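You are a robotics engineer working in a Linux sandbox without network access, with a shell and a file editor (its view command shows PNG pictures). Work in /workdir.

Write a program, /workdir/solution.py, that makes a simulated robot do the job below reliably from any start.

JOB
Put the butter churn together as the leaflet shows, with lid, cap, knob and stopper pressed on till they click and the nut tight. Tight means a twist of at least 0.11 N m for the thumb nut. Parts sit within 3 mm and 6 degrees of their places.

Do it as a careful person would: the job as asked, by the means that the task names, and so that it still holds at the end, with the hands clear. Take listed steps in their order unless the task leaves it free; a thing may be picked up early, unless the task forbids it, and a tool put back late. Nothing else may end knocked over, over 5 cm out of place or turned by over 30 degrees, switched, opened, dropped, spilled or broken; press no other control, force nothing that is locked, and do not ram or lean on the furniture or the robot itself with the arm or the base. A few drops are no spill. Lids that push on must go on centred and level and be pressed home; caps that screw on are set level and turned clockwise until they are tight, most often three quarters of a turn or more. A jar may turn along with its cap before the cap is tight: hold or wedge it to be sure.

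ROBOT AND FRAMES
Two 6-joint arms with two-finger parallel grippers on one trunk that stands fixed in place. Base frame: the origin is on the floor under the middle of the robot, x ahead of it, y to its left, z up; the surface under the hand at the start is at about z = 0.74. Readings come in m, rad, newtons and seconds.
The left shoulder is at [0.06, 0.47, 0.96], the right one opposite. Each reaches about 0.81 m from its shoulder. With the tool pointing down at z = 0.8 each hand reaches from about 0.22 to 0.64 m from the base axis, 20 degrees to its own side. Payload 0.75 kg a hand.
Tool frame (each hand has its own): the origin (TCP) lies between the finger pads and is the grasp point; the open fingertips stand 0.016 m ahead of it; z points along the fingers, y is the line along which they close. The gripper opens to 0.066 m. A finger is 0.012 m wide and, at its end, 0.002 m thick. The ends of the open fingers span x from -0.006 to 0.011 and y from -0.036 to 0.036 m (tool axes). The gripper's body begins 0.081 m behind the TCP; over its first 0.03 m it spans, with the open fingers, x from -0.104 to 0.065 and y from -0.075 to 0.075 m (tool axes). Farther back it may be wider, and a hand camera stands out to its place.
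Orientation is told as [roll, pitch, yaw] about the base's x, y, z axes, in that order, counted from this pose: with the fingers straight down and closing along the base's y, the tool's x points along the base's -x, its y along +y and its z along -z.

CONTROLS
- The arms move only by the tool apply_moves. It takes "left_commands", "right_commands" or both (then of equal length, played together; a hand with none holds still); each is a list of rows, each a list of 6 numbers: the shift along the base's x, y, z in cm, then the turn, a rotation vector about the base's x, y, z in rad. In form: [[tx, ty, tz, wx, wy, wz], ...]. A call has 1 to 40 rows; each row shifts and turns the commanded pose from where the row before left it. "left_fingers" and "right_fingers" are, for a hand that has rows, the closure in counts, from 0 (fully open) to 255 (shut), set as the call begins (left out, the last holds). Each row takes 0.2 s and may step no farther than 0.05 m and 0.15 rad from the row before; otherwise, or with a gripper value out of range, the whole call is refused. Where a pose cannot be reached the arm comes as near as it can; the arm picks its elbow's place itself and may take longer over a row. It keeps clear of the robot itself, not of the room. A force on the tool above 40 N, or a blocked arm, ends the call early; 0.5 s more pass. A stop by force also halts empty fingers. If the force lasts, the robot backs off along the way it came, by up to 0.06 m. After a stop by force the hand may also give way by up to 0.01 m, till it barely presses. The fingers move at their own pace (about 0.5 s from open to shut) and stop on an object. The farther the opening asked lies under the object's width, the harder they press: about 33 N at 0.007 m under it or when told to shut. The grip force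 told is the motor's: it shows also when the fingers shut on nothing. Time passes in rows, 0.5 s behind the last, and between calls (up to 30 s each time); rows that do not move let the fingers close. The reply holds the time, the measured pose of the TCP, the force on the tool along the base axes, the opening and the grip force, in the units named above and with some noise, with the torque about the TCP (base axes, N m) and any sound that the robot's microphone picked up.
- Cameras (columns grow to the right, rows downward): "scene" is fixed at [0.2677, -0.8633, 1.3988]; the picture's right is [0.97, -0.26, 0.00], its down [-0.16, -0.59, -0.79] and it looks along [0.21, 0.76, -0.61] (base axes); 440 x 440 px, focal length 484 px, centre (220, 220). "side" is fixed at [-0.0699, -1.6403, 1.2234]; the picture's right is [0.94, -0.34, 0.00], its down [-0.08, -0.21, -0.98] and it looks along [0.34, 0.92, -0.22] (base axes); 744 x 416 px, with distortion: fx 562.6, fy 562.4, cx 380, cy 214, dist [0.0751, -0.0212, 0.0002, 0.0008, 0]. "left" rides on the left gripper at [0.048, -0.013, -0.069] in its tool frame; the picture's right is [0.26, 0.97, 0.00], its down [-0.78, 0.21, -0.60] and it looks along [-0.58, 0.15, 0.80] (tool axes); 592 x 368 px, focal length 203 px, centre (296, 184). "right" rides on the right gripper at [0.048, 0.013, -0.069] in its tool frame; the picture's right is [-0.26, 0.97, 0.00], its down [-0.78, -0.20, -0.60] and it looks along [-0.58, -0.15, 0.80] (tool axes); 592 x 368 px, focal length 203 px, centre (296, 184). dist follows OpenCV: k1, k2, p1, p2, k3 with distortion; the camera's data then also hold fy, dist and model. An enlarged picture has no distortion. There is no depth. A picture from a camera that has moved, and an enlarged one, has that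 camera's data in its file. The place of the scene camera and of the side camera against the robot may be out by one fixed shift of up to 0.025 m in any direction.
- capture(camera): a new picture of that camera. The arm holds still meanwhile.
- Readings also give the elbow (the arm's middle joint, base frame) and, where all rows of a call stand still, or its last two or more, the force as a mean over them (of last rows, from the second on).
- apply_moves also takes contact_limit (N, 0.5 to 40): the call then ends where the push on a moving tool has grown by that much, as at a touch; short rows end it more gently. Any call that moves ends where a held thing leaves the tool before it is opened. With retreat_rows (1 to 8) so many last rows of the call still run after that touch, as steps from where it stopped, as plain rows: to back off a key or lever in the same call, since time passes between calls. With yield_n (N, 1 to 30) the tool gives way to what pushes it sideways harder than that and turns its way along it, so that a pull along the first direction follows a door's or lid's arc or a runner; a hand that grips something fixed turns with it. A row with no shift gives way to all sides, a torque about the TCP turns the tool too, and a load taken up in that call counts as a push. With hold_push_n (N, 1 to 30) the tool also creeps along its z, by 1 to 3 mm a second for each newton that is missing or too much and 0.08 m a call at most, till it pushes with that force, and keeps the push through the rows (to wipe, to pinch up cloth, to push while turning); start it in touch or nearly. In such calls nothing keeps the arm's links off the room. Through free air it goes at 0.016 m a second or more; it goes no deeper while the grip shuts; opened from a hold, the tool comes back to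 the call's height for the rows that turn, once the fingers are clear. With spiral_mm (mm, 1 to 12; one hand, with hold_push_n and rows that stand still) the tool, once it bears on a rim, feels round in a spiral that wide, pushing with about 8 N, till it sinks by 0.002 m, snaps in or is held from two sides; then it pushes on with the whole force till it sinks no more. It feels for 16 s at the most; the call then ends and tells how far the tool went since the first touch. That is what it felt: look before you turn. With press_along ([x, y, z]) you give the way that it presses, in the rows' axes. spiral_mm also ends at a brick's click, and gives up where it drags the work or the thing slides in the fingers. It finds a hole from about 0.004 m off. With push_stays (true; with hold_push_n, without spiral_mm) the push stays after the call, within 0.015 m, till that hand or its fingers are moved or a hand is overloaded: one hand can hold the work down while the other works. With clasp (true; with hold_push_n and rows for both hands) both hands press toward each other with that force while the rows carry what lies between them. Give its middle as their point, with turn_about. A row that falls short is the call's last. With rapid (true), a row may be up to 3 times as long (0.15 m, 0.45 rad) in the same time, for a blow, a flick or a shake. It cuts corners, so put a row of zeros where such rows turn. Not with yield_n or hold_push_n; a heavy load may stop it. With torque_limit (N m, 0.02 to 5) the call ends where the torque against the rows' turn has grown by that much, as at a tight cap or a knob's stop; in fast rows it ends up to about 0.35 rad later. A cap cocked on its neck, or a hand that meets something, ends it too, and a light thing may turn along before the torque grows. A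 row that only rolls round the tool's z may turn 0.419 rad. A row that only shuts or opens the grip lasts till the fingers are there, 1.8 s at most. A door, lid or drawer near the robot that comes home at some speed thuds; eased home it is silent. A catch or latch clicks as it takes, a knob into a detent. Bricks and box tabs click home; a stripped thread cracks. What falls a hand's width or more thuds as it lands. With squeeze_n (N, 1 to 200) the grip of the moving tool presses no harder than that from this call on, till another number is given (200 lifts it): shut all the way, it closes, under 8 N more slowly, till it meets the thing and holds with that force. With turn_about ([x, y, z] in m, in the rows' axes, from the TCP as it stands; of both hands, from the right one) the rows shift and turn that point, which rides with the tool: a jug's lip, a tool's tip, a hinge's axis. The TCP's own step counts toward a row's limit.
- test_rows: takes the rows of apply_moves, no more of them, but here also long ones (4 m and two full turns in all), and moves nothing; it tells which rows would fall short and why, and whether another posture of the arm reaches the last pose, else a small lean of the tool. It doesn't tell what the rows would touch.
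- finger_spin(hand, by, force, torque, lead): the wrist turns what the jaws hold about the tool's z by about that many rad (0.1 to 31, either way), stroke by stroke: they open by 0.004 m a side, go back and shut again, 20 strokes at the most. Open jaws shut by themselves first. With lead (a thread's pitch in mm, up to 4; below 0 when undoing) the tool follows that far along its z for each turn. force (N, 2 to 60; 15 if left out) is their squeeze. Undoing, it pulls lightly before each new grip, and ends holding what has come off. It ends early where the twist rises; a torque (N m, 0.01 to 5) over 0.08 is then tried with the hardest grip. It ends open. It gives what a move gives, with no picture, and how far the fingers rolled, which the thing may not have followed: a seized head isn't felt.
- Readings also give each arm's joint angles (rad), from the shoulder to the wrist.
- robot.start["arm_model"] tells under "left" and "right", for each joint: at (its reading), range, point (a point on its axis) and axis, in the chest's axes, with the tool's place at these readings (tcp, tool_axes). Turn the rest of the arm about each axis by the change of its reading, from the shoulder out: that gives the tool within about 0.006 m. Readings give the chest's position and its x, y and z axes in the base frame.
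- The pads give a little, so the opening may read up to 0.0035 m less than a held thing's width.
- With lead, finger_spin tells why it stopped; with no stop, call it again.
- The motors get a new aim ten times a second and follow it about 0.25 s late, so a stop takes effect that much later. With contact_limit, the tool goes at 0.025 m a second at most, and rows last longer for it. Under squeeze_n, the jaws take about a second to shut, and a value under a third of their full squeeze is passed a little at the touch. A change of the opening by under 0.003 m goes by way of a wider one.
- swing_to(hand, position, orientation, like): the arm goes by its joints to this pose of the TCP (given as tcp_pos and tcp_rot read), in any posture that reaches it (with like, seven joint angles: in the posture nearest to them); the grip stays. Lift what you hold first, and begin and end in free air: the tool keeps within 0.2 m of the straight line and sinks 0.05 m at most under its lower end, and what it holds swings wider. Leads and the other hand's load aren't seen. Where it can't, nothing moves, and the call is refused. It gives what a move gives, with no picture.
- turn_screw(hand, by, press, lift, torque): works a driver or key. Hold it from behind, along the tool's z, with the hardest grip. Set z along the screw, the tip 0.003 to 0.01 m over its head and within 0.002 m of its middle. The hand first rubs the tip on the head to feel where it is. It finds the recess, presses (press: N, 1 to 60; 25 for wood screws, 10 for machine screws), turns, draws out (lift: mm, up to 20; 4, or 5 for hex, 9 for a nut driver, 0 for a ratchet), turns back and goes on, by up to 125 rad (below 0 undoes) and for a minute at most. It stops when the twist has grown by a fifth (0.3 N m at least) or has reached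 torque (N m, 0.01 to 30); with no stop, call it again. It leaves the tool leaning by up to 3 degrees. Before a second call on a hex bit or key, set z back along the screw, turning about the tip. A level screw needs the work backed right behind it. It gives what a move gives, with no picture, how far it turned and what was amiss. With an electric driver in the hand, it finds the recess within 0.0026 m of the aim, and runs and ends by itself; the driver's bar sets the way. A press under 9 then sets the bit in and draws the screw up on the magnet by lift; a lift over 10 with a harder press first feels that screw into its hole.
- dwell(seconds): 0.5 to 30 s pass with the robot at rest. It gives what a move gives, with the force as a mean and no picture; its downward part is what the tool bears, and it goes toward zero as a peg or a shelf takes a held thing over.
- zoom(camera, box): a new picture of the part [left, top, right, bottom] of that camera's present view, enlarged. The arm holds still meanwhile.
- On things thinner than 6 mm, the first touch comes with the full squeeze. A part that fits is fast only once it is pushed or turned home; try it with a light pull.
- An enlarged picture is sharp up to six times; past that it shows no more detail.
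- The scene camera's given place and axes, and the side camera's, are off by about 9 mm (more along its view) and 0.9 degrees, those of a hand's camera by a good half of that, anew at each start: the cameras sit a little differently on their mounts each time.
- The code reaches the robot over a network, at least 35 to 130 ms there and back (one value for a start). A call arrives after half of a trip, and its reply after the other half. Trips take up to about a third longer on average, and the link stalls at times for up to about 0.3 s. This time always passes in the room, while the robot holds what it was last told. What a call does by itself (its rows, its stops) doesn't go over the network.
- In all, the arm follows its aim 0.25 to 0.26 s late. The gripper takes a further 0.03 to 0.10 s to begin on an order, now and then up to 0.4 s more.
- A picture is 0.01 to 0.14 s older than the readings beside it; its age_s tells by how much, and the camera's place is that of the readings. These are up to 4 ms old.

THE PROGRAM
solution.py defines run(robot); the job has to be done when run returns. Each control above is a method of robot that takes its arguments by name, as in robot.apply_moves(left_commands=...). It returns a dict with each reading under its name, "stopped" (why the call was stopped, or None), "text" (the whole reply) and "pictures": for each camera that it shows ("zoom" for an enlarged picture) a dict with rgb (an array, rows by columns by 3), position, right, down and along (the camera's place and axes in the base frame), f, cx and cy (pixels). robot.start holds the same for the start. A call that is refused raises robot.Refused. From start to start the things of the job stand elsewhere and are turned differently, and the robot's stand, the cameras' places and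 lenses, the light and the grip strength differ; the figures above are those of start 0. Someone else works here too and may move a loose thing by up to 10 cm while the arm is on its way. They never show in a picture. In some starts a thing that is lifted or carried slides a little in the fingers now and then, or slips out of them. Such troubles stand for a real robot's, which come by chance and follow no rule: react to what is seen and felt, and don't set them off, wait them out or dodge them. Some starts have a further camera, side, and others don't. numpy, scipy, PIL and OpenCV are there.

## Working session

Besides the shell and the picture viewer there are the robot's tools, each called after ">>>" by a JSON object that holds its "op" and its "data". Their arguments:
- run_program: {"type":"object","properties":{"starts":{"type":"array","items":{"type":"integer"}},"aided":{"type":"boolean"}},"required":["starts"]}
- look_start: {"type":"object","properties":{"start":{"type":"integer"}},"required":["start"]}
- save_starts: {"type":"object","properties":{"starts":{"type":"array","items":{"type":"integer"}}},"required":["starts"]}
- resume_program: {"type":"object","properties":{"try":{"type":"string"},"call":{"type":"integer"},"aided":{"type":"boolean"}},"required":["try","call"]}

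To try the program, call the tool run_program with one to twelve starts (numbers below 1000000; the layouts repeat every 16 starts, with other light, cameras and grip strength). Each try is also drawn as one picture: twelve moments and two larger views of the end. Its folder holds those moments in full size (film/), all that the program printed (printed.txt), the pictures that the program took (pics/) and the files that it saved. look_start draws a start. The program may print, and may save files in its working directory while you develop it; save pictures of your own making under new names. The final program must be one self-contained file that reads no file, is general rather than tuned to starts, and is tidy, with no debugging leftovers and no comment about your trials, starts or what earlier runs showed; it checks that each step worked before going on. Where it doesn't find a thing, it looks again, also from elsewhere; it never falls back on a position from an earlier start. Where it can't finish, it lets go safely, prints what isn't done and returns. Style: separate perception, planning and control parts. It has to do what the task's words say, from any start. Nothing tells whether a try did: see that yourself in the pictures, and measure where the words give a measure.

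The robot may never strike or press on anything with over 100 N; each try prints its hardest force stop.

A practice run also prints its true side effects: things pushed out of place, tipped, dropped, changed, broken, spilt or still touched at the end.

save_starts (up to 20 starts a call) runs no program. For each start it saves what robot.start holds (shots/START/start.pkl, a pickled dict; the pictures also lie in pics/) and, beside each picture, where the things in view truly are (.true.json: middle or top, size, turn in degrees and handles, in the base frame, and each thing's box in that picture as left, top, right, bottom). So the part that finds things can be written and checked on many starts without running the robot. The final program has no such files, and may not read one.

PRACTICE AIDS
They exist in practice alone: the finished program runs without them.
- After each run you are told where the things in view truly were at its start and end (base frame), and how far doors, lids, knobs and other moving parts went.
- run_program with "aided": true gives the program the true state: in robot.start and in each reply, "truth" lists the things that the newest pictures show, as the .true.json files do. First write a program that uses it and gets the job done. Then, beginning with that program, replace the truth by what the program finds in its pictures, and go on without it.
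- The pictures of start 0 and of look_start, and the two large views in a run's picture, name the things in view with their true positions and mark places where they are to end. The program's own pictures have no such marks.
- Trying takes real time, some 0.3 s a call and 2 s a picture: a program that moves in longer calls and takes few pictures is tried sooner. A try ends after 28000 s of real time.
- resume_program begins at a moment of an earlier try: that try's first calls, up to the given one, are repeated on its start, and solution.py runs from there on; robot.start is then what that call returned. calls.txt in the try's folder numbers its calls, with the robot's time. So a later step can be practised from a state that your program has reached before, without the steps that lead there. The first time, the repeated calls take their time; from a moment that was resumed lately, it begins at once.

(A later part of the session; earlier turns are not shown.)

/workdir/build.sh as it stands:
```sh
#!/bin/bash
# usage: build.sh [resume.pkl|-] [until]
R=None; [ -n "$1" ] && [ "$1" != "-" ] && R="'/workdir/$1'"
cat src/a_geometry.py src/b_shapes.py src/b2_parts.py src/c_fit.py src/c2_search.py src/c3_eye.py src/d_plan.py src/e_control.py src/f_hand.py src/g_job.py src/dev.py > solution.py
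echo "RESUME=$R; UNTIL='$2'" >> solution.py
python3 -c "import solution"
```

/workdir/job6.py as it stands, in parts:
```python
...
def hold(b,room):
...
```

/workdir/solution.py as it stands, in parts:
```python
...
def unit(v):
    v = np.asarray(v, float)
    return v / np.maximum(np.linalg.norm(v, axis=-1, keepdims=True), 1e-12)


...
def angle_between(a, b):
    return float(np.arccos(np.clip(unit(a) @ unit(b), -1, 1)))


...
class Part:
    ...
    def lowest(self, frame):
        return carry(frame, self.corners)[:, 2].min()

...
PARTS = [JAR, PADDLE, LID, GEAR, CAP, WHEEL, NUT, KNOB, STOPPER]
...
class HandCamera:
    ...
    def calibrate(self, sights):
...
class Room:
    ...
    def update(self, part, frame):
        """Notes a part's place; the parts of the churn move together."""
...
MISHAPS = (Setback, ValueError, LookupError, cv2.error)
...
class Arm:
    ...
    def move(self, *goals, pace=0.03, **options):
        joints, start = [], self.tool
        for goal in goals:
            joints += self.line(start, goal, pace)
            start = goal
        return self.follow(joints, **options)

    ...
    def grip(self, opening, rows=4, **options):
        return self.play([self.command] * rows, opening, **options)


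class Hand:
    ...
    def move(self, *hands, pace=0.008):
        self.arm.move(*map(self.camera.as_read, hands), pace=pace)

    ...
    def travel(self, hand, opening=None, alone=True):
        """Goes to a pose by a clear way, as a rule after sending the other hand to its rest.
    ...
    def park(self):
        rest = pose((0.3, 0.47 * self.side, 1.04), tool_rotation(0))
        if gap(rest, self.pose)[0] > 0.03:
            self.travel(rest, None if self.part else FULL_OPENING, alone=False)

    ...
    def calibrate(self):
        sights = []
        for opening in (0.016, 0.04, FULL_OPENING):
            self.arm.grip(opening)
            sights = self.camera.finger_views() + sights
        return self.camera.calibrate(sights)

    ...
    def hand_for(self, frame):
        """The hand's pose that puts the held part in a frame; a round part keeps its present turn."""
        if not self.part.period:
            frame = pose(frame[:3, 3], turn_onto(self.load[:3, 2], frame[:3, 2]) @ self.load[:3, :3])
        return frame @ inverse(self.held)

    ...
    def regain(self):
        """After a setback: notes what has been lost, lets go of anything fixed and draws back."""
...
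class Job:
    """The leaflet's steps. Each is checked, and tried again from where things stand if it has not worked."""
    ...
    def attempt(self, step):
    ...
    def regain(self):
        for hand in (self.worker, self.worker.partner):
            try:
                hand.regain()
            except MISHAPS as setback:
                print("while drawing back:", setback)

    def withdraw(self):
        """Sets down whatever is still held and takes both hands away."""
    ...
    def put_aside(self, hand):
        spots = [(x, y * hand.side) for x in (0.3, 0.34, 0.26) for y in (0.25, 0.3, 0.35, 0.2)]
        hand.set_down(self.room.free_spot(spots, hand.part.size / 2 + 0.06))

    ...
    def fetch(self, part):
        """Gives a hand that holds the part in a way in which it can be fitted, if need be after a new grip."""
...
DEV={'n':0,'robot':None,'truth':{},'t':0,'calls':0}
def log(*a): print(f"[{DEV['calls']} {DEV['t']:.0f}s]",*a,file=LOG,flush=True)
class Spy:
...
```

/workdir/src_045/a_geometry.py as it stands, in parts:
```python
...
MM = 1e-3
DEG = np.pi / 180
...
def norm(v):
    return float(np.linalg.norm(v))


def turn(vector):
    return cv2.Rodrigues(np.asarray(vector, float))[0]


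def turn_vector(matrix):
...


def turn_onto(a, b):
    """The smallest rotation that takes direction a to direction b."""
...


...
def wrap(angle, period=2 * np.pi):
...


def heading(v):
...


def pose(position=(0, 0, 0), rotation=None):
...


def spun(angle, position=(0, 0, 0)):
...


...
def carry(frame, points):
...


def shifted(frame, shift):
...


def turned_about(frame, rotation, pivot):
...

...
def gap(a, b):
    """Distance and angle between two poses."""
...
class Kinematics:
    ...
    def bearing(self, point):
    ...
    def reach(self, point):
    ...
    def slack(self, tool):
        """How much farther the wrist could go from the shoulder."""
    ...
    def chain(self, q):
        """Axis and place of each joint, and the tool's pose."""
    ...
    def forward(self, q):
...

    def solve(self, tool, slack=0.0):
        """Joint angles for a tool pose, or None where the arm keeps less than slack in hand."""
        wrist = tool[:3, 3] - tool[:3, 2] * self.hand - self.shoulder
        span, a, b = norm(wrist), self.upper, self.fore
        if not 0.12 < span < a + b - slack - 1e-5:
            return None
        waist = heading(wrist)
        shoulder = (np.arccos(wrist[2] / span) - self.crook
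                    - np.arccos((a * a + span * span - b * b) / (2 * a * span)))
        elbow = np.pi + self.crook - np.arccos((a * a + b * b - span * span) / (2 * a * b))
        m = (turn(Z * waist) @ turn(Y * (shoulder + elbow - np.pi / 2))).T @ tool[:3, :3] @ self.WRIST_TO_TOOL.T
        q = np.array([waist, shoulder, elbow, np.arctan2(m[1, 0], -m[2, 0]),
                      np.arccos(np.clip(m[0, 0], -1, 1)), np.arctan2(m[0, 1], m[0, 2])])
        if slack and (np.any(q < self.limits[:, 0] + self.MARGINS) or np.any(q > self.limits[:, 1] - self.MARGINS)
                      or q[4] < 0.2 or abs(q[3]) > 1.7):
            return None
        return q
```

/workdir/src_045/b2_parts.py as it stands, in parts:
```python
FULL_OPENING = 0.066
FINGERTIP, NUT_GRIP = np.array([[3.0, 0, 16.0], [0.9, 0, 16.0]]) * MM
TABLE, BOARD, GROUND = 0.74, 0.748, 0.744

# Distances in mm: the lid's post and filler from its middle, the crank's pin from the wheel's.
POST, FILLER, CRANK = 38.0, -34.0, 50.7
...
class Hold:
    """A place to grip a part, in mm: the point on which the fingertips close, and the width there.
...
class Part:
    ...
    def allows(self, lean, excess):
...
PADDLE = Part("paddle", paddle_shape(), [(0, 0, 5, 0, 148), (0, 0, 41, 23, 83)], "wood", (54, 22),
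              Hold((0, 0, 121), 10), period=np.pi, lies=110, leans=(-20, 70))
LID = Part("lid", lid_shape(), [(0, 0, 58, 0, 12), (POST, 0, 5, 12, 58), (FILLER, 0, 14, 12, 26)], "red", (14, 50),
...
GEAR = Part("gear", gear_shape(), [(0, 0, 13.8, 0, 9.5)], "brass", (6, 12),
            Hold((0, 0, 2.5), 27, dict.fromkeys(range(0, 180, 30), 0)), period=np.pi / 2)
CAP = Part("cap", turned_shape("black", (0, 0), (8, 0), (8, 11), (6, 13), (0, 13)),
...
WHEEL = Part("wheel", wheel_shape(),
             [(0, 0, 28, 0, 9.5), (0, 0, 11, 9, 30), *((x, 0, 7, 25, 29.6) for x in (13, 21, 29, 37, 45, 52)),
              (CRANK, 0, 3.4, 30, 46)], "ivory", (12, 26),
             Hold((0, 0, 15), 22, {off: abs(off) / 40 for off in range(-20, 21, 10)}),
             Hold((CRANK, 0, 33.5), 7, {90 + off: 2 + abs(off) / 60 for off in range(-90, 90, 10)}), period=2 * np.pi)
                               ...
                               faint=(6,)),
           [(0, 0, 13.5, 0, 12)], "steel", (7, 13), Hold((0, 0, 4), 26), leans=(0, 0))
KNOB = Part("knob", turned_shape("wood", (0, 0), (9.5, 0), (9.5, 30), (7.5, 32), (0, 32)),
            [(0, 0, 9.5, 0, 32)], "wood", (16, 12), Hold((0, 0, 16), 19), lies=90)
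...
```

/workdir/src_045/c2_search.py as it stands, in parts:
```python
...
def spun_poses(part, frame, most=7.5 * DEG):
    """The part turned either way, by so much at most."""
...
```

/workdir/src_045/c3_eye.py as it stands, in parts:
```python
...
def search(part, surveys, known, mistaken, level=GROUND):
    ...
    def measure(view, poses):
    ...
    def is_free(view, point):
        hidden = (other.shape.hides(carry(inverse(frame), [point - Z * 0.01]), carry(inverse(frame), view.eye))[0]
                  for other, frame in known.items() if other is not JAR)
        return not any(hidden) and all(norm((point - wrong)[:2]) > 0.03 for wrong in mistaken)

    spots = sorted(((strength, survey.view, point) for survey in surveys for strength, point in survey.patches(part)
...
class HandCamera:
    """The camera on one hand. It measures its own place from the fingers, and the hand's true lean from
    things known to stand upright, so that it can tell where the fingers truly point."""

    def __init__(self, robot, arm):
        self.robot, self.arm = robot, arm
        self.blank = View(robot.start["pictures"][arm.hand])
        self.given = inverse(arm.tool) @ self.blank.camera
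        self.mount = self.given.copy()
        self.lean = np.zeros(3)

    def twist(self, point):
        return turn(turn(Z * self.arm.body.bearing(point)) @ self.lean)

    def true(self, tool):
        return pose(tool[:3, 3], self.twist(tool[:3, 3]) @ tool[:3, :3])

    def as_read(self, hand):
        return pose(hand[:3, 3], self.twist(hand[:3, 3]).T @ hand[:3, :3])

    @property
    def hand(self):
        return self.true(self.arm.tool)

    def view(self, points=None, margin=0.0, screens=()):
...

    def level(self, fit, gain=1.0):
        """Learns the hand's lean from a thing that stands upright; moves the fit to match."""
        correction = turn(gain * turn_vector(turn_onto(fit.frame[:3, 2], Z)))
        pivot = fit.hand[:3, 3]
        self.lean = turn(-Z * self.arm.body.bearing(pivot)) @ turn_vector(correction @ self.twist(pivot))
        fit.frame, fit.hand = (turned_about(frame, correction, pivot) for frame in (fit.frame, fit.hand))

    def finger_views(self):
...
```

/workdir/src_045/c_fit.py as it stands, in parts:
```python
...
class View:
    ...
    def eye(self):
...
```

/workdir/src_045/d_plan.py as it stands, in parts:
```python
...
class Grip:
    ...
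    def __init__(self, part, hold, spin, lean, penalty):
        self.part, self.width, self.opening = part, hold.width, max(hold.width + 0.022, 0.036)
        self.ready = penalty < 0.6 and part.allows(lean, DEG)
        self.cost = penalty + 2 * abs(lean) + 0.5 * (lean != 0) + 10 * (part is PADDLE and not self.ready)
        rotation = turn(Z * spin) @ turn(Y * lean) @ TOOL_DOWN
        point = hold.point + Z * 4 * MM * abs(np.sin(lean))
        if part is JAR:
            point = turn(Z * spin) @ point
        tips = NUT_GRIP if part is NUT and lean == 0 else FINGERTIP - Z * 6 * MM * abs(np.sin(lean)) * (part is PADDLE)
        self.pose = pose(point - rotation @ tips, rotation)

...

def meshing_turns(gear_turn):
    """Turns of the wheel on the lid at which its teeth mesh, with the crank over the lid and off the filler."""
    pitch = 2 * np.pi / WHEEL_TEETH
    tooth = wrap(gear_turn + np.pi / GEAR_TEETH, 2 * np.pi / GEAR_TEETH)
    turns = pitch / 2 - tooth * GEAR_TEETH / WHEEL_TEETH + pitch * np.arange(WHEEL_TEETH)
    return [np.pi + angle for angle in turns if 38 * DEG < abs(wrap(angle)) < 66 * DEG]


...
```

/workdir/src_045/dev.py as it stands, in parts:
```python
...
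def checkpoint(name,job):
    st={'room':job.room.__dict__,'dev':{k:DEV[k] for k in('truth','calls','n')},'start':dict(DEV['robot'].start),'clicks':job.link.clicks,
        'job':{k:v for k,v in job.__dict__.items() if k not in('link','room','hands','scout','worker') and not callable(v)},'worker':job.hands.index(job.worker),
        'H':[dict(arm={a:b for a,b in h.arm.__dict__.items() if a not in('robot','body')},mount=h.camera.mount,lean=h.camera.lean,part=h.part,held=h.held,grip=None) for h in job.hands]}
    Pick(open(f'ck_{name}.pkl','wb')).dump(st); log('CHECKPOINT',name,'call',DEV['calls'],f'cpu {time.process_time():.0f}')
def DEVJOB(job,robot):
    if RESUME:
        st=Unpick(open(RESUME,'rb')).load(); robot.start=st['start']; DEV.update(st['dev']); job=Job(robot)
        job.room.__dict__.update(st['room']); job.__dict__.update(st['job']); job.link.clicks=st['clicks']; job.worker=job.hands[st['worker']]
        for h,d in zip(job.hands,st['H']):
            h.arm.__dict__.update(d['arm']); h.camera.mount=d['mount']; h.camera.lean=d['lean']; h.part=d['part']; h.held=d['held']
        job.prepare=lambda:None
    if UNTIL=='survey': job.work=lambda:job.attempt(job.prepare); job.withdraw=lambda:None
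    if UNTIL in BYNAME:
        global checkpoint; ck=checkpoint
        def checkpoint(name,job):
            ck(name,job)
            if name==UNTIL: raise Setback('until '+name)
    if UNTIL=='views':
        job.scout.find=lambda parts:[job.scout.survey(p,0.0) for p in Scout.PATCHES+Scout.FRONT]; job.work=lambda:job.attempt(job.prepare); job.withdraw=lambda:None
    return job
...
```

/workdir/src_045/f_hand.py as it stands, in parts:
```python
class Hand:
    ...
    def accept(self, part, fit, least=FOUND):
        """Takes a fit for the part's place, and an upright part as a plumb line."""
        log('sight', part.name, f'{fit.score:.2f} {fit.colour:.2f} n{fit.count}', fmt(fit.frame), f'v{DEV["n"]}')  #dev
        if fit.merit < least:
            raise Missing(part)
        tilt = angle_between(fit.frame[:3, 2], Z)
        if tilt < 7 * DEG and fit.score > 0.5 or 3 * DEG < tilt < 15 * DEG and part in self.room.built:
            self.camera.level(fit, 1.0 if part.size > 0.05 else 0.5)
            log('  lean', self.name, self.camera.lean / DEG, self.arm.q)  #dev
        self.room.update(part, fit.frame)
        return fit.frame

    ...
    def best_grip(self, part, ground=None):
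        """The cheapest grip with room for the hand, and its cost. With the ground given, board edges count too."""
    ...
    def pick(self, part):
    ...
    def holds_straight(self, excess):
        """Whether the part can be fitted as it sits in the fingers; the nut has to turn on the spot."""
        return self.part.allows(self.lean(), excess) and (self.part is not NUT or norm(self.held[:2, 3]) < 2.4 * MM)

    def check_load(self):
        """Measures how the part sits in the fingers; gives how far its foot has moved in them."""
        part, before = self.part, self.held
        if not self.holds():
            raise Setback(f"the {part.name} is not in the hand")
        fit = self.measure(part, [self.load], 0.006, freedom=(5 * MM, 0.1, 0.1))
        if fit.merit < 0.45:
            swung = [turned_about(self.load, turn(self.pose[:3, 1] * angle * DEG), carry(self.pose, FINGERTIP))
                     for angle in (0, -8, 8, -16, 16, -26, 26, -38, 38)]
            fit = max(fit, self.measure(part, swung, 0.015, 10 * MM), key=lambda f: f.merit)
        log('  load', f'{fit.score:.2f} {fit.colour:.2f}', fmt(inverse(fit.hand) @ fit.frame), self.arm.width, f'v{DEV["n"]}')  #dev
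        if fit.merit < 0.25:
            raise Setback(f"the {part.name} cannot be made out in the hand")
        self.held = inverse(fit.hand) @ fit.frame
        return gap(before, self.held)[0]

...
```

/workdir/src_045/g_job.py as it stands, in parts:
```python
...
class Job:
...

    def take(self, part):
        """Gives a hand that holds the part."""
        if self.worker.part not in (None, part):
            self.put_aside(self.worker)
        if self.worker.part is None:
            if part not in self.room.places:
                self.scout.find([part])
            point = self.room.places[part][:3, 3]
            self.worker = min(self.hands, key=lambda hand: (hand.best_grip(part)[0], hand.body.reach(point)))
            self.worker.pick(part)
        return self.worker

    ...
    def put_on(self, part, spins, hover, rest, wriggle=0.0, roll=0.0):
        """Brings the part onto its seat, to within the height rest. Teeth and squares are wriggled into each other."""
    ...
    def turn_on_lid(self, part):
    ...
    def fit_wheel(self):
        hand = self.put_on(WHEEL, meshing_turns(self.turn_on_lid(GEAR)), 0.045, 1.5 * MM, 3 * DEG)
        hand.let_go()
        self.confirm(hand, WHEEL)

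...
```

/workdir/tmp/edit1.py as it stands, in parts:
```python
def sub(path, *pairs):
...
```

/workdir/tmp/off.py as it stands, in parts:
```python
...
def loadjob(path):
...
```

```bash
cd /workdir/tmp; cat > e56.py <<'EOF'
from edit1 import sub
sub('a_geometry.py',
('''    def solve(self, tool, slack=0.0):
        """Joint angles for a tool pose, or None where the arm keeps less than slack in hand."""
        wrist = tool[:3, 3] - tool[:3, 2] * self.hand - self.shoulder
        span, a, b = norm(wrist), self.upper, self.fore
        if not 0.12 < span < a + b - slack - 1e-5:
            return None
        waist = heading(wrist)
        shoulder = (np.arccos(wrist[2] / span) - self.crook
''','''    def posture(self, tool):
        """Joint angles for a tool pose, or for the nearest to it that the arm's length allows."""
        wrist = tool[:3, 3] - tool[:3, 2] * self.hand - self.shoulder
        a, b, waist = self.upper, self.fore, heading(wrist)
        span = min(max(norm(wrist), 0.12), a + b - 1e-6)
        shoulder = (np.arccos(wrist[2] / norm(wrist)) - self.crook
'''),
('''        q = np.array([waist, shoulder, elbow, np.arctan2(m[1, 0], -m[2, 0]),
                      np.arccos(np.clip(m[0, 0], -1, 1)), np.arctan2(m[0, 1], m[0, 2])])
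''','''        return np.array([waist, shoulder, elbow, np.arctan2(m[1, 0], -m[2, 0]),
                         np.arccos(np.clip(m[0, 0], -1, 1)), np.arctan2(m[0, 1], m[0, 2])])

    def solve(self, tool, slack=0.0):
        """Joint angles for a tool pose, or None where the arm keeps less than slack in hand."""
        if not slack + 1e-5 < self.slack(tool) < self.upper + self.fore - 0.12:
            return None
        q = self.posture(tool)
'''))
sub('c3_eye.py',
('''    """The camera on one hand. It measures its own place from the fingers, and the hand's true lean from
    things known to stand upright, so that it can tell where the fingers truly point."""
''','''    """The camera on one hand. It measures its own place from the fingers, and the errors of the joints' readings
    from things known to stand upright, so that it can tell where the fingers truly point."""

    ERROR_RANGE, ERROR_DRIFT = np.array([[0, 1, 1, 3, 3, 3], [0, 0.2, 0.2, 0.3, 0.2, 0.1]]) * DEG
'''),
('''        self.lean = np.zeros(3)

    def twist(self, point):
        return turn(turn(Z * self.arm.body.bearing(point)) @ self.lean)

    def true(self, tool):
        return pose(tool[:3, 3], self.twist(tool[:3, 3]) @ tool[:3, :3])

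    def as_read(self, hand):
        return pose(hand[:3, 3], self.twist(hand[:3, 3]).T @ hand[:3, :3])

    @property
    def hand(self):
        return self.true(self.arm.tool)
''','''        self.errors, self.covariance = np.zeros(6), np.diag(self.ERROR_RANGE ** 2)

    def joint_axes(self, tool):
        return self.arm.body.chain(self.arm.body.posture(tool))[0]

    def twist(self, tool):
        """The turn from the tool's pose as it is read to the true one."""
        return turn(self.errors @ self.joint_axes(tool))

    def as_read(self, hand):
        tool = hand
        for _ in range(2):
            tool = pose(hand[:3, 3], self.twist(tool).T @ hand[:3, :3])
        return tool

    @property
    def hand(self):
        tool = self.arm.tool
        return pose(tool[:3, 3], self.twist(tool) @ tool[:3, :3])
'''),
('''    def level(self, fit, gain=1.0):
        """Learns the hand's lean from a thing that stands upright; moves the fit to match."""
        correction = turn(gain * turn_vector(turn_onto(fit.frame[:3, 2], Z)))
        pivot = fit.hand[:3, 3]
        self.lean = turn(-Z * self.arm.body.bearing(pivot)) @ turn_vector(correction @ self.twist(pivot))
        fit.frame, fit.hand = (turned_about(frame, correction, pivot) for frame in (fit.frame, fit.hand))
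''','''    def level(self, fit, noise):
        """A Kalman step on the joints' errors, from a thing that stands upright; moves the fit to match."""
        rates, before = self.joint_axes(self.arm.tool)[:, :2].T, self.twist(self.arm.tool)
        covariance = self.covariance + np.diag(self.ERROR_DRIFT ** 2)
        gain = covariance @ rates.T @ np.linalg.inv(rates @ covariance @ rates.T + np.eye(2) * noise ** 2)
        self.errors = self.errors + gain @ turn_vector(turn_onto(fit.frame[:3, 2], Z))[:2]
        self.covariance = covariance - gain @ rates @ covariance
        correction = self.twist(self.arm.tool) @ before.T
        fit.frame, fit.hand = (turned_about(frame, correction, fit.hand[:3, 3]) for frame in (fit.frame, fit.hand))
'''),
('''        return not any(hidden) and all(norm((point - wrong)[:2]) > 0.03 for wrong in mistaken)
''','''        return point[0] < FARTHEST and not any(hidden) and all(norm((point - wrong)[:2]) > 0.03 for wrong in mistaken)
'''))
sub('b2_parts.py',
("[0.9, 0, 16.0]","[1.6, 0, 16.0]"),
("TABLE, BOARD, GROUND = 0.74, 0.748, 0.744\n","TABLE, BOARD, GROUND = 0.74, 0.748, 0.744\nFARTHEST = 0.8  # no arm reaches the table farther ahead\n"),
("Hold((0, 0, 121), 10)","Hold((0, 0, 105), 10)"),
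("dict.fromkeys(range(0, 180, 30), 0)), period=np.pi / 2)","dict.fromkeys(range(0, 180, 30), 0)), period=np.pi / 2, lies=90)"),
("Hold((0, 0, 4), 26), leans=(0, 0))","Hold((0, 0, 4), 26), lies=90, leans=(0, 0))"))
sub('d_plan.py',
("point = hold.point + Z * 4 * MM * abs(np.sin(lean))","point = hold.point + Z * (24 if part is PADDLE else 4) * MM * abs(np.sin(lean))"),
('''def meshing_turns(gear_turn):
    """Turns of the wheel on the lid at which its teeth mesh, with the crank over the lid and off the filler."""''',
'''def meshing_turns(gear_turn, side):
    """Turns of the wheel on the lid at which its teeth mesh, with the crank over the lid, to one side of the filler."""'''),
("if 38 * DEG < abs(wrap(angle)) < 66 * DEG]","if 38 * DEG < side * wrap(angle) < 66 * DEG]"))
sub('f_hand.py',
("self.camera.level(fit, 1.0 if part.size > 0.05 else 0.5)","self.camera.level(fit, (0.15 if part.size > 0.05 else 0.6) * DEG)"),
("self.camera.lean / DEG","self.camera.errors / DEG"),
("norm(self.held[:2, 3]) < 2.4 * MM","norm(self.held[:2, 3]) < 2.9 * MM"),
('''        if fit.merit < 0.45:
            swung = [turned_about(self.load, turn(self.pose[:3, 1] * angle * DEG), carry(self.pose, FINGERTIP))
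                     for angle in (0, -8, 8, -16, 16, -26, 26, -38, 38)]
            fit = max(fit, self.measure(part, swung, 0.015, 10 * MM), key=lambda f: f.merit)
''','''        for guesses in self.slips():
            if fit.merit < 0.45:
                fit = max(fit, self.measure(part, guesses, 0.015, 10 * MM), key=lambda f: f.merit)
'''),
('''    def check_load(self):
''','''    def slips(self):
        """Lists of poses that the part may have slipped into: swung between the fingers, or sunk and spun."""
        load, hand = self.load, self.pose
        yield [turned_about(load, turn(hand[:3, 1] * angle * DEG), carry(hand, FINGERTIP))
               for angle in (0, -8, 8, -16, 16, -26, 26, -38, 38)]
        yield [frame for drop in (0.0, 0.015, 0.03)
               for frame in spun_poses(self.part, shifted(load, -Z * drop), 45 * DEG)[::1]]

    def check_load(self):
'''))
sub('f_hand.py',("45 * DEG)[::1]]","45 * DEG)]"))
sub('g_job.py',
('''        hand = self.put_on(WHEEL, meshing_turns(self.turn_on_lid(GEAR)), 0.045, 1.5 * MM, 3 * DEG)
''','''        """The crank is turned toward the arm that will bring the knob."""
        side = self.hand_to_take(KNOB).side if KNOB in self.room.places else -1
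        hand = self.put_on(WHEEL, meshing_turns(self.turn_on_lid(GEAR), side), 0.045, 1.5 * MM, 3 * DEG)
'''),
('''            point = self.room.places[part][:3, 3]
            self.worker = min(self.hands, key=lambda hand: (hand.best_grip(part)[0], hand.body.reach(point)))
            self.worker.pick(part)
''','''            self.worker = self.hand_to_take(part)
            self.worker.pick(part)
'''),
('''    def take(self, part):
''','''    def hand_to_take(self, part):
        point = self.room.places[part][:3, 3]
        return min(self.hands, key=lambda hand: (hand.best_grip(part)[0], hand.body.reach(point)))

    def take(self, part):
'''))
sub('dev.py',
("lean=h.camera.lean,","errors=h.camera.errors,cov=h.camera.covariance,"),
("h.camera.lean=d['lean'];","h.camera.errors=d.get('errors',np.zeros(6)); h.camera.covariance=d.get('cov',h.camera.covariance);"))
EOF
python3 e56.py; cd ..; ./build.sh; grep -n "camera.true\|\.true(" src/*.py; cat tmp/edit1.py; python3 - <<'EOF'
import sys; sys.path.insert(0,'/workdir/tmp')
from off import *
job=loadjob('runs/045_start7/ck_nut.pkl'); h=job.hands[1]; h.camera.errors=np.array([0,1,1,4,-3,5])*DEG
for q in ([.79,.95,.97,-.59,.3,-2.43],[.6,.5,1.2,.9,1.8,1.1],[.9,.7,1.1,0,1.3,0]):
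    h.arm.tool=h.body.forward(np.array(q)); print(gap(h.camera.as_read(h.pose),h.arm.tool)[1]/DEG, gap(h.pose,h.arm.tool)[1]/DEG)
t=time.time(); print(h.best_grip(KNOB)[0],time.time()-t)
for s in(1,-1): print(np.array([wrap(a-np.pi) for a in meshing_turns(0.3,s)])/DEG)
EOF
```

```text
def sub(path, *pairs):
    s = open('/workdir/src/' + path).read()
    for a, b in pairs:
        assert s.count(a) == 1, (path, s.count(a), a)
        s = s.replace(a, b)
    open('/workdir/src/' + path, 'w').write(s)
0.09647629927029747 8.88559806239469
0.016454884623755855 7.2601251845891595
0.020561177650771683 7.25947333798971
0.0520350682520124 0.237351655960083
[47.45 61.3 ]
[-63.32 -49.47]
```

```bash
cd /workdir; cat > tmp/exp_drop.py <<'EOF'

def from_truth(job):
    for h in sorted(job.hands,key=lambda h:-abs(h.pose[1,3])): h.park()
    for h in job.hands: h.calibrate()
    for p in PARTS:
        t=DEV['truth'].get(p.name)
        if t:
            R=turn(Z*t['yaw']*DEG)@turn(Y*t['tilt']*DEG); job.room.update(p,pose(np.array(t['centre'])-R@(p.middle+(X*.0153 if p is WHEEL else 0)),R))
def run(robot):
    robot=Spy(robot); job=Job(robot); from_truth(job); Job.ATTEMPTS=4
    rng=np.random.default_rng(int(abs(DEV['truth']['jar']['centre'][1])*1e4)+SEED)
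    job.attempt(job.stand_jar)
    for part in DROPS:
        log('=====',part.name)
        try:
            def go():
                hand=job.take(part); s=rng.uniform(.1,.6); p=hand.load[:3,3]; way=np.r_[job.WORK_SPOT,0]-p*[1,1,0]
                shift=way*s+Z*(rng.uniform(0.80,0.92)-p[2])
                if norm(way*(1-s))<0.16: shift[:2]=0
                there=hand.hand_for(shifted(hand.load,shift)); hand.travel(there); return hand,way
            hand,way=job.attempt(go)
            z=part.lowest(hand.load)
            hand.arm.move(hand.camera.as_read(shifted(hand.pose,unit(way)*0.03)),pace=0.012,opening=hand.arm.width+0.015)
        except MISHAPS as e:
            log('   (drop)',e)
            if job.worker.part is None or not 'left the tool' in str(e): log('RESULT',part.name,'no drop'); job.regain(); continue
        hand=job.worker; hand.arm.grip(0.0,5); job.regain(); robot.capture(camera='scene'); t=dict(DEV['truth'][part.name]); t0=DEV['t']
        log('DROPPED',part.name,round(z,3),t['centre'],'tilt',t['tilt'])
        try:
            hand=job.attempt(lambda:job.fetch(part)); robot.capture(camera='scene'); hand.check_load(); u=DEV['truth'][part.name]
            log('RESULT',part.name,'from',round(z,2),'at',t['centre'],'tilt',t['tilt'],'-> held, true tilt',u['tilt'],'believed',round(angle_between(hand.load[:3,2],Z)/DEG),f"{DEV['t']-t0:.0f}s")
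            job.attempt(lambda:job.put_aside(hand) if hand.part else None)
        except MISHAPS as e:
            log('RESULT',part.name,'from',round(z,2),'at',t['centre'],'tilt',t['tilt'],'FAILED',e,f"{DEV['t']-t0:.0f}s"); job.withdraw()
    job.withdraw()
EOF
./build.sh; cat tmp/exp_drop.py >> solution.py; echo "SEED=0; DROPS=[GEAR,CAP,NUT,KNOB,STOPPER,WHEEL,LID,PADDLE]" >> solution.py; python3 -c "import solution"
```

```text
(no output)
```

>>> {"op": "run_program", "data": {"starts": [0,2,3,4,5,8,9,10,11,12,13,14], "aided": true}}

```text
start 0: the program ran to its end; ended at 808 s after 580 calls; force stops 0; side effects: none; picture: runs/046_start0/film.png
truly, at the start (base frame, m): churn jar middle [0.438, -0.024, 0.805], turned 177.0 degrees; churn paddle middle [0.423, 0.212, 0.822], turned 142.0 degrees; small gear middle [0.576, -0.279, 0.753], turned -115.0 degrees; crank wheel middle [0.628, -0.395, 0.771], turned 19.0 degrees; churn lid middle [0.442, 0.406, 0.777], turned -101.0 degrees; shaft cap middle [0.461, -0.371, 0.754], turned 146.0 degrees; thumb nut middle [0.622, -0.189, 0.754], turned 154.0 degrees; crank knob middle [0.658, -0.096, 0.756], turned -125.0 degrees; filler stopper middle [0.559, -0.525, 0.751], turned -61.0 degrees; parts board middle [0.535, 0.319, 0.753], turned -84.0 degrees; parts board middle [0.572, -0.337, 0.744], turned -90.0 degrees
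truly, at the end (base frame, m): churn jar middle [0.276, -0.003, 0.805], turned -165.0 degrees; churn paddle middle [0.261, -0.357, 0.771], turned -15.0 degrees; small gear middle [0.3, -0.249, 0.745], turned -106.0 degrees; crank wheel middle [0.355, -0.199, 0.763], turned 1.0 degrees; churn lid middle [0.299, 0.354, 0.769], turned -88.0 degrees; shaft cap middle [0.299, -0.349, 0.746], turned -13.0 degrees; thumb nut middle [0.259, -0.298, 0.746], turned 164.0 degrees; crank knob middle [0.338, -0.301, 0.756], turned 69.0 degrees; filler stopper middle [0.26, -0.203, 0.751], turned -47.0 degrees; parts board middle [0.537, 0.319, 0.753], turned -84.0 degrees; parts board middle [0.572, -0.337, 0.744], turned -90.0 degrees

start 2: the program ran to its end; ended at 966 s after 639 calls; force stops 0; side effects: none; picture: runs/046_start2/film.png
truly, at the start (base frame, m): churn jar middle [0.478, -0.152, 0.805], turned 96.0 degrees; churn paddle middle [0.625, -0.029, 0.814], turned 91.0 degrees; small gear middle [0.569, -0.163, 0.745], turned 171.0 degrees; crank wheel middle [0.631, -0.504, 0.771], turned -131.0 degrees; churn lid middle [0.492, 0.31, 0.777], turned 45.0 degrees; shaft cap middle [0.527, -0.529, 0.754], turned 119.0 degrees; thumb nut middle [0.484, -0.46, 0.754], turned -9.0 degrees; crank knob middle [0.788, -0.417, 0.756], turned -24.0 degrees; filler stopper middle [0.42, -0.397, 0.759], turned -57.0 degrees; parts board middle [0.557, -0.481, 0.744], turned -84.0 degrees; parts board middle [0.534, 0.222, 0.753], turned -106.0 degrees
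truly, at the end (base frame, m): churn jar middle [0.27, 0.006, 0.805], turned 123.0 degrees; churn paddle middle [0.264, 0.346, 0.771], turned 84.0 degrees; small gear middle [0.299, -0.246, 0.745], turned 165.0 degrees; crank wheel middle [0.325, -0.205, 0.763], turned -151.0 degrees; churn lid middle [0.303, 0.251, 0.769], turned 32.0 degrees; shaft cap middle [0.299, -0.349, 0.746], turned 119.0 degrees; thumb nut middle [0.258, -0.297, 0.746], turned -5.0 degrees; crank knob middle [0.339, -0.298, 0.756], turned 156.0 degrees; filler stopper middle [0.257, -0.197, 0.751], turned 27.0 degrees; parts board middle [0.557, -0.481, 0.744], turned -84.0 degrees

start 3: the program ran to its end; ended at 1468 s after 1019 calls; force stops 1, the hardest at 40 N; side effects: none; picture: runs/046_start3/film.png
truly, at the start (base frame, m): churn jar middle [0.397, 0.076, 0.805], turned 124.0 degrees; churn paddle middle [0.642, 0.29, 0.822], turned 9.0 degrees; small gear middle [0.561, -0.293, 0.753], turned 34.0 degrees; crank wheel middle [0.711, -0.268, 0.771], turned -158.0 degrees; churn lid middle [0.463, 0.386, 0.777], turned -175.0 degrees; shaft cap middle [0.642, -0.16, 0.754], turned -116.0 degrees; thumb nut middle [0.565, -0.147, 0.754], turned -143.0 degrees; crank knob middle [0.641, 0.087, 0.756], turned 166.0 degrees; filler stopper middle [0.586, -0.361, 0.759], turned 24.0 degrees; checked cloth middle [0.387, -0.745, 0.754]; muslin middle [0.575, -0.717, 0.755]; parts board middle [0.539, 0.411, 0.753], turned -81.0 degrees
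truly, at the end (base frame, m): churn jar middle [0.277, 0.003, 0.805], turned 109.0 degrees; churn paddle middle [0.263, 0.197, 0.767], turned -145.0 degrees; small gear middle [0.299, -0.25, 0.745], turned 29.0 degrees; crank wheel middle [0.326, -0.211, 0.763], turned -136.0 degrees; churn lid middle [0.342, 0.35, 0.769], turned -165.0 degrees; shaft cap middle [0.298, -0.351, 0.746], turned -132.0 degrees; thumb nut middle [0.257, -0.199, 0.746], turned -128.0 degrees; crank knob middle [0.307, 0.25, 0.756], turned 163.0 degrees; filler stopper middle [0.258, -0.3, 0.751], turned 36.0 degrees; parts board middle [0.539, 0.411, 0.753], turned -81.0 degrees; checked cloth middle [0.387, -0.745, 0.754]

start 4: the program ran to its end; ended at 751 s after 544 calls; force stops 0; side effects: none; picture: runs/046_start4/film.png
truly, at the start (base frame, m): churn jar middle [0.438, -0.094, 0.805], turned 179.0 degrees; churn paddle middle [0.615, 0.005, 0.814], turned 43.0 degrees; small gear middle [0.587, -0.335, 0.753], turned -98.0 degrees; crank wheel middle [0.742, -0.347, 0.763], turned -171.0 degrees; churn lid middle [0.48, 0.356, 0.777], turned -36.0 degrees; shaft cap middle [0.566, -0.117, 0.746], turned -109.0 degrees; thumb nut middle [0.409, -0.221, 0.754], turned 61.0 degrees; crank knob middle [0.622, -0.123, 0.756], turned -123.0 degrees; filler stopper middle [0.452, -0.373, 0.759], turned -175.0 degrees; parts board middle [0.539, -0.356, 0.744], turned -98.0 degrees; parts board middle [0.556, 0.277, 0.753], turned -94.0 degrees
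truly, at the end (base frame, m): churn jar middle [0.279, -0.009, 0.805], turned -162.0 degrees; churn paddle middle [0.271, -0.347, 0.767], turned 13.0 degrees; small gear middle [0.3, -0.259, 0.745], turned -88.0 degrees; crank wheel middle [0.327, -0.306, 0.763], turned 177.0 degrees; churn lid middle [0.297, 0.257, 0.769], turned -59.0 degrees; shaft cap middle [0.297, -0.358, 0.746], turned -120.0 degrees; thumb nut middle [0.264, -0.211, 0.746], turned 59.0 degrees; crank knob middle [0.341, -0.209, 0.756], turned 38.0 degrees; filler stopper middle [0.261, -0.309, 0.751], turned -160.0 degrees; parts board middle [0.539, -0.356, 0.744], turned -98.0 degrees; parts board middle [0.556, 0.277, 0.753], turned -94.0 degrees

start 5: the program ran to its end; ended at 777 s after 578 calls; force stops 0; side effects: none; picture: runs/046_start5/film.png
truly, at the start (base frame, m): churn jar middle [0.4, -0.065, 0.805], turned 91.0 degrees; churn paddle middle [0.506, 0.089, 0.814], turned 30.0 degrees; small gear middle [0.643, -0.385, 0.753], turned 85.0 degrees; crank wheel middle [0.435, -0.434, 0.771], turned -58.0 degrees; churn lid middle [0.516, 0.373, 0.777], turned -101.0 degrees; shaft cap middle [0.441, -0.338, 0.754], turned 63.0 degrees; thumb nut middle [0.642, -0.492, 0.754], turned -78.0 degrees; crank knob middle [0.6, -0.003, 0.756], turned 149.0 degrees; filler stopper middle [0.695, -0.327, 0.759], turned -175.0 degrees; parts board middle [0.559, -0.371, 0.744], turned -86.0 degrees
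truly, at the end (base frame, m): churn jar middle [0.272, -0.004, 0.805], turned 106.0 degrees; churn paddle middle [0.224, 0.459, 0.767], turned -26.0 degrees; small gear middle [0.298, -0.249, 0.745], turned 104.0 degrees; crank wheel middle [0.271, -0.208, 0.763], turned -44.0 degrees; churn lid middle [0.308, 0.255, 0.769], turned -110.0 degrees; shaft cap middle [0.301, -0.349, 0.746], turned 47.0 degrees; thumb nut middle [0.341, -0.298, 0.746], turned -34.0 degrees; crank knob middle [0.26, -0.299, 0.756], turned -17.0 degrees; filler stopper middle [0.34, -0.185, 0.752], turned -163.0 degrees; parts board middle [0.559, -0.371, 0.744], turned -86.0 degrees; parts board middle [0.567, 0.295, 0.753], turned -90.0 degrees

start 8: the program ran to its end; ended at 1255 s after 785 calls; force stops 3, the hardest at 40 N; side effects: none; picture: runs/046_start8/film.png
truly, at the start (base frame, m): churn jar middle [0.429, 0.103, 0.805], turned -63.0 degrees; churn paddle middle [0.57, 0.241, 0.822], turned -3.0 degrees; small gear middle [0.557, -0.203, 0.753], turned 137.0 degrees; crank wheel middle [0.746, -0.21, 0.766], turned 42.0 degrees; churn lid middle [0.601, 0.376, 0.777], turned 110.0 degrees; shaft cap middle [0.532, -0.272, 0.754], turned -166.0 degrees; thumb nut middle [0.451, -0.297, 0.754], turned 45.0 degrees; crank knob middle [0.563, 0.079, 0.756], turned -148.0 degrees; filler stopper middle [0.59, -0.355, 0.759], turned 17.0 degrees; parts board middle [0.572, -0.237, 0.744], turned -90.0 degrees; parts board middle [0.566, 0.354, 0.753], turned -89.0 degrees
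truly, at the end (base frame, m): churn jar middle [0.273, -0.001, 0.805], turned -93.0 degrees; churn paddle middle [0.614, 0.223, 0.788], turned -3.0 degrees; small gear middle [0.297, -0.254, 0.745], turned 150.0 degrees; crank wheel middle [0.262, -0.189, 0.763], turned 90.0 degrees; churn lid middle [0.26, 0.348, 0.769], turned 89.0 degrees; shaft cap middle [0.3, -0.35, 0.746], turned -52.0 degrees; thumb nut middle [0.341, -0.202, 0.746], turned 62.0 degrees; crank knob middle [0.298, 0.242, 0.756], turned -147.0 degrees; filler stopper middle [0.34, -0.302, 0.751], turned 32.0 degrees; checked cloth middle [0.387, -0.745, 0.754]; parts board middle [0.566, 0.355, 0.753], turned -89.0 degrees

start 9: the program ran to its end; ended at 776 s after 540 calls; force stops 0; side effects: none; picture: runs/046_start9/film.png
truly, at the start (base frame, m): churn jar middle [0.491, 0.114, 0.805], turned -38.0 degrees; churn paddle middle [0.59, 0.279, 0.822], turned -155.0 degrees; small gear middle [0.679, 0.17, 0.745], turned 120.0 degrees; crank wheel middle [0.612, -0.336, 0.771], turned -129.0 degrees; churn lid middle [0.604, 0.442, 0.777], turned -37.0 degrees; shaft cap middle [0.399, -0.016, 0.746], turned -150.0 degrees; thumb nut middle [0.609, -0.211, 0.754], turned -110.0 degrees; crank knob middle [0.527, -0.217, 0.764], turned -120.0 degrees; filler stopper middle [0.41, -0.309, 0.759], turned -4.0 degrees; parts board middle [0.551, -0.234, 0.744], turned -92.0 degrees
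truly, at the end (base frame, m): churn jar middle [0.277, -0.001, 0.805], turned -54.0 degrees; churn paddle middle [0.341, 0.35, 0.814], turned -166.0 degrees; small gear middle [0.679, 0.17, 0.745], turned 120.0 degrees; crank wheel middle [0.252, -0.314, 0.763], turned -120.0 degrees; churn lid middle [0.3, 0.249, 0.769], turned -45.0 degrees; shaft cap middle [0.299, -0.25, 0.746], turned -163.0 degrees; thumb nut middle [0.303, -0.348, 0.746], turned -126.0 degrees; crank knob middle [0.254, -0.136, 0.749], turned 76.0 degrees; filler stopper middle [0.261, -0.198, 0.751], turned -70.0 degrees; parts board middle [0.539, 0.406, 0.753], turned -99.0 degrees; checked cloth middle [0.387, -0.745, 0.754]

start 10: the program ran to its end; ended at 780 s after 526 calls; force stops 0; side effects: none; picture: runs/046_start10/film.png
truly, at the start (base frame, m): churn jar middle [0.5, 0.012, 0.805], turned -163.0 degrees; churn paddle middle [0.663, -0.073, 0.814], turned 122.0 degrees; small gear middle [0.611, -0.354, 0.753], turned -53.0 degrees; crank wheel middle [0.451, -0.476, 0.771], turned 164.0 degrees; churn lid middle [0.496, 0.22, 0.777], turned 105.0 degrees; shaft cap middle [0.732, -0.41, 0.754], turned -107.0 degrees; thumb nut middle [0.578, -0.217, 0.754], turned 12.0 degrees; crank knob middle [0.518, -0.222, 0.764], turned 87.0 degrees; filler stopper middle [0.552, -0.408, 0.759], turned 166.0 degrees; parts board middle [0.609, -0.363, 0.744], turned -94.0 degrees
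truly, at the end (base frame, m): churn jar middle [0.273, -0.005, 0.805], turned 175.0 degrees; churn paddle middle [0.264, -0.35, 0.814], turned -39.0 degrees; small gear middle [0.299, -0.246, 0.745], turned -42.0 degrees; crank wheel middle [0.245, -0.201, 0.763], turned -164.0 degrees; churn lid middle [0.297, 0.245, 0.769], turned 85.0 degrees; shaft cap middle [0.3, -0.347, 0.746], turned -91.0 degrees; thumb nut middle [0.341, -0.297, 0.746], turned 1.0 degrees; crank knob middle [0.26, -0.296, 0.756], turned 87.0 degrees; filler stopper middle [0.341, -0.197, 0.751], turned 159.0 degrees; parts board middle [0.609, -0.363, 0.744], turned -94.0 degrees

start 11: the program ran to its end; ended at 753 s after 543 calls; force stops 0; side effects: none; picture: runs/046_start11/film.png
truly, at the start (base frame, m): churn jar middle [0.397, -0.079, 0.805], turned -15.0 degrees; churn paddle middle [0.447, 0.072, 0.814], turned -37.0 degrees; small gear middle [0.639, -0.443, 0.753], turned -93.0 degrees; crank wheel middle [0.539, -0.476, 0.771], turned 8.0 degrees; churn lid middle [0.415, 0.362, 0.777], turned 139.0 degrees; shaft cap middle [0.567, -0.303, 0.754], turned -68.0 degrees; thumb nut middle [0.426, -0.357, 0.754], turned 32.0 degrees; crank knob middle [0.561, 0.085, 0.756], turned 167.0 degrees; filler stopper middle [0.733, -0.383, 0.752], turned -144.0 degrees; parts board middle [0.572, -0.337, 0.744], turned -90.0 degrees; parts board middle [0.537, 0.3, 0.753], turned -91.0 degrees
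truly, at the end (base frame, m): churn jar middle [0.271, 0.002, 0.805], turned -2.0 degrees; churn paddle middle [0.263, 0.204, 0.814], turned -40.0 degrees; small gear middle [0.299, -0.247, 0.745], turned -77.0 degrees; crank wheel middle [0.356, -0.292, 0.763], turned 14.0 degrees; churn lid middle [0.341, 0.351, 0.773], turned 150.0 degrees; shaft cap middle [0.301, -0.346, 0.746], turned -67.0 degrees; thumb nut middle [0.338, -0.196, 0.746], turned 35.0 degrees; crank knob middle [0.304, 0.254, 0.756], turned 63.0 degrees; filler stopper middle [0.261, -0.196, 0.751], turned -156.0 degrees; parts board middle [0.537, 0.3, 0.753], turned -91.0 degrees; parts board middle [0.57, -0.337, 0.744], turned -90.0 degrees

start 12: the program ran to its end; ended at 1231 s after 931 calls; force stops 0; side effects: none; picture: runs/046_start12/film.png
truly, at the start (base frame, m): churn jar middle [0.504, 0.036, 0.805], turned -143.0 degrees; churn paddle middle [0.586, 0.393, 0.822], turned 170.0 degrees; small gear middle [0.463, -0.389, 0.753], turned -38.0 degrees; crank wheel middle [0.567, -0.54, 0.765], turned -55.0 degrees; churn lid middle [0.442, 0.372, 0.777], turned 112.0 degrees; shaft cap middle [0.635, -0.129, 0.746], turned 125.0 degrees; thumb nut middle [0.682, -0.42, 0.754], turned -143.0 degrees; crank knob middle [0.447, -0.099, 0.756], turned 84.0 degrees; filler stopper middle [0.601, -0.329, 0.759], turned -166.0 degrees; parts board middle [0.543, 0.299, 0.753], turned -96.0 degrees; parts board middle [0.553, -0.361, 0.744], turned -86.0 degrees
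truly, at the end (base frame, m): churn jar middle [0.278, 0.005, 0.805], turned 157.0 degrees; churn paddle middle [0.415, 0.308, 0.775], turned 49.0 degrees; small gear middle [0.301, -0.25, 0.745], turned -45.0 degrees; crank wheel middle [0.354, -0.289, 0.763], turned 31.0 degrees; churn lid middle [0.299, 0.255, 0.769], turned 91.0 degrees; shaft cap middle [0.299, -0.349, 0.746], turned 110.0 degrees; thumb nut middle [0.259, -0.3, 0.746], turned -112.0 degrees; crank knob middle [0.261, -0.2, 0.756], turned 99.0 degrees; filler stopper middle [0.341, -0.193, 0.753], turned 124.0 degrees; parts board middle [0.553, -0.361, 0.744], turned -86.0 degrees; parts board middle [0.543, 0.299, 0.753], turned -96.0 degrees

start 13: the program ran to its end; ended at 781 s after 595 calls; force stops 0; side effects: none; picture: runs/046_start13/film.png
truly, at the start (base frame, m): churn jar middle [0.517, 0.015, 0.805], turned -95.0 degrees; churn paddle middle [0.618, 0.369, 0.822], turned 123.0 degrees; small gear middle [0.439, -0.256, 0.753], turned 36.0 degrees; crank wheel middle [0.452, -0.473, 0.771], turned -33.0 degrees; churn lid middle [0.475, 0.239, 0.777], turned 83.0 degrees; shaft cap middle [0.529, -0.081, 0.746], turned -43.0 degrees; thumb nut middle [0.58, -0.419, 0.754], turned -176.0 degrees; crank knob middle [0.423, -0.119, 0.756], turned 2.0 degrees; filler stopper middle [0.687, -0.209, 0.759], turned 23.0 degrees; parts board middle [0.555, 0.296, 0.753], turned -86.0 degrees
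truly, at the end (base frame, m): churn jar middle [0.273, -0.006, 0.805], turned -135.0 degrees; churn paddle middle [0.434, 0.261, 0.771], turned -161.0 degrees; small gear middle [0.3, -0.256, 0.745], turned 31.0 degrees; crank wheel middle [0.344, -0.32, 0.763], turned -76.0 degrees; churn lid middle [0.299, 0.246, 0.769], turned 75.0 degrees; shaft cap middle [0.299, -0.354, 0.746], turned 107.0 degrees; thumb nut middle [0.259, -0.207, 0.746], turned -158.0 degrees; crank knob middle [0.34, -0.205, 0.756], turned 2.0 degrees; filler stopper middle [0.261, -0.305, 0.751], turned -111.0 degrees; parts board middle [0.555, 0.296, 0.753], turned -86.0 degrees; parts board middle [0.572, -0.337, 0.744], turned -90.0 degrees

start 14: the program ran to its end; ended at 1033 s after 705 calls; force stops 0; side effects: none; picture: runs/046_start14/film.png
truly, at the start (base frame, m): churn jar middle [0.587, 0.033, 0.805], turned -116.0 degrees; churn paddle middle [0.436, 0.137, 0.814], turned 115.0 degrees; small gear middle [0.466, -0.046, 0.745], turned -100.0 degrees; crank wheel middle [0.508, -0.397, 0.769], turned 3.0 degrees; churn lid middle [0.414, 0.425, 0.777], turned -89.0 degrees; shaft cap middle [0.639, -0.147, 0.754], turned 75.0 degrees; thumb nut middle [0.513, -0.152, 0.754], turned 10.0 degrees; crank knob middle [0.595, -0.105, 0.764], turned 34.0 degrees; filler stopper middle [0.621, -0.314, 0.759], turned -110.0 degrees; parts board middle [0.572, -0.237, 0.744], turned -90.0 degrees; parts board middle [0.545, 0.395, 0.753], turned -87.0 degrees
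truly, at the end (base frame, m): churn jar middle [0.272, -0.001, 0.805], turned -166.0 degrees; churn paddle middle [0.259, 0.197, 0.767], turned 26.0 degrees; small gear middle [0.3, -0.25, 0.745], turned -104.0 degrees; crank wheel middle [0.353, -0.19, 0.763], turned 30.0 degrees; churn lid middle [0.264, 0.347, 0.769], turned -97.0 degrees; shaft cap middle [0.299, -0.351, 0.746], turned 63.0 degrees; thumb nut middle [0.26, -0.199, 0.746], turned 23.0 degrees; crank knob middle [0.298, 0.248, 0.756], turned -5.0 degrees; filler stopper middle [0.259, -0.299, 0.751], turned -79.0 degrees; parts board middle [0.545, 0.395, 0.753], turned -87.0 degrees; checked cloth middle [0.387, -0.745, 0.754]
```

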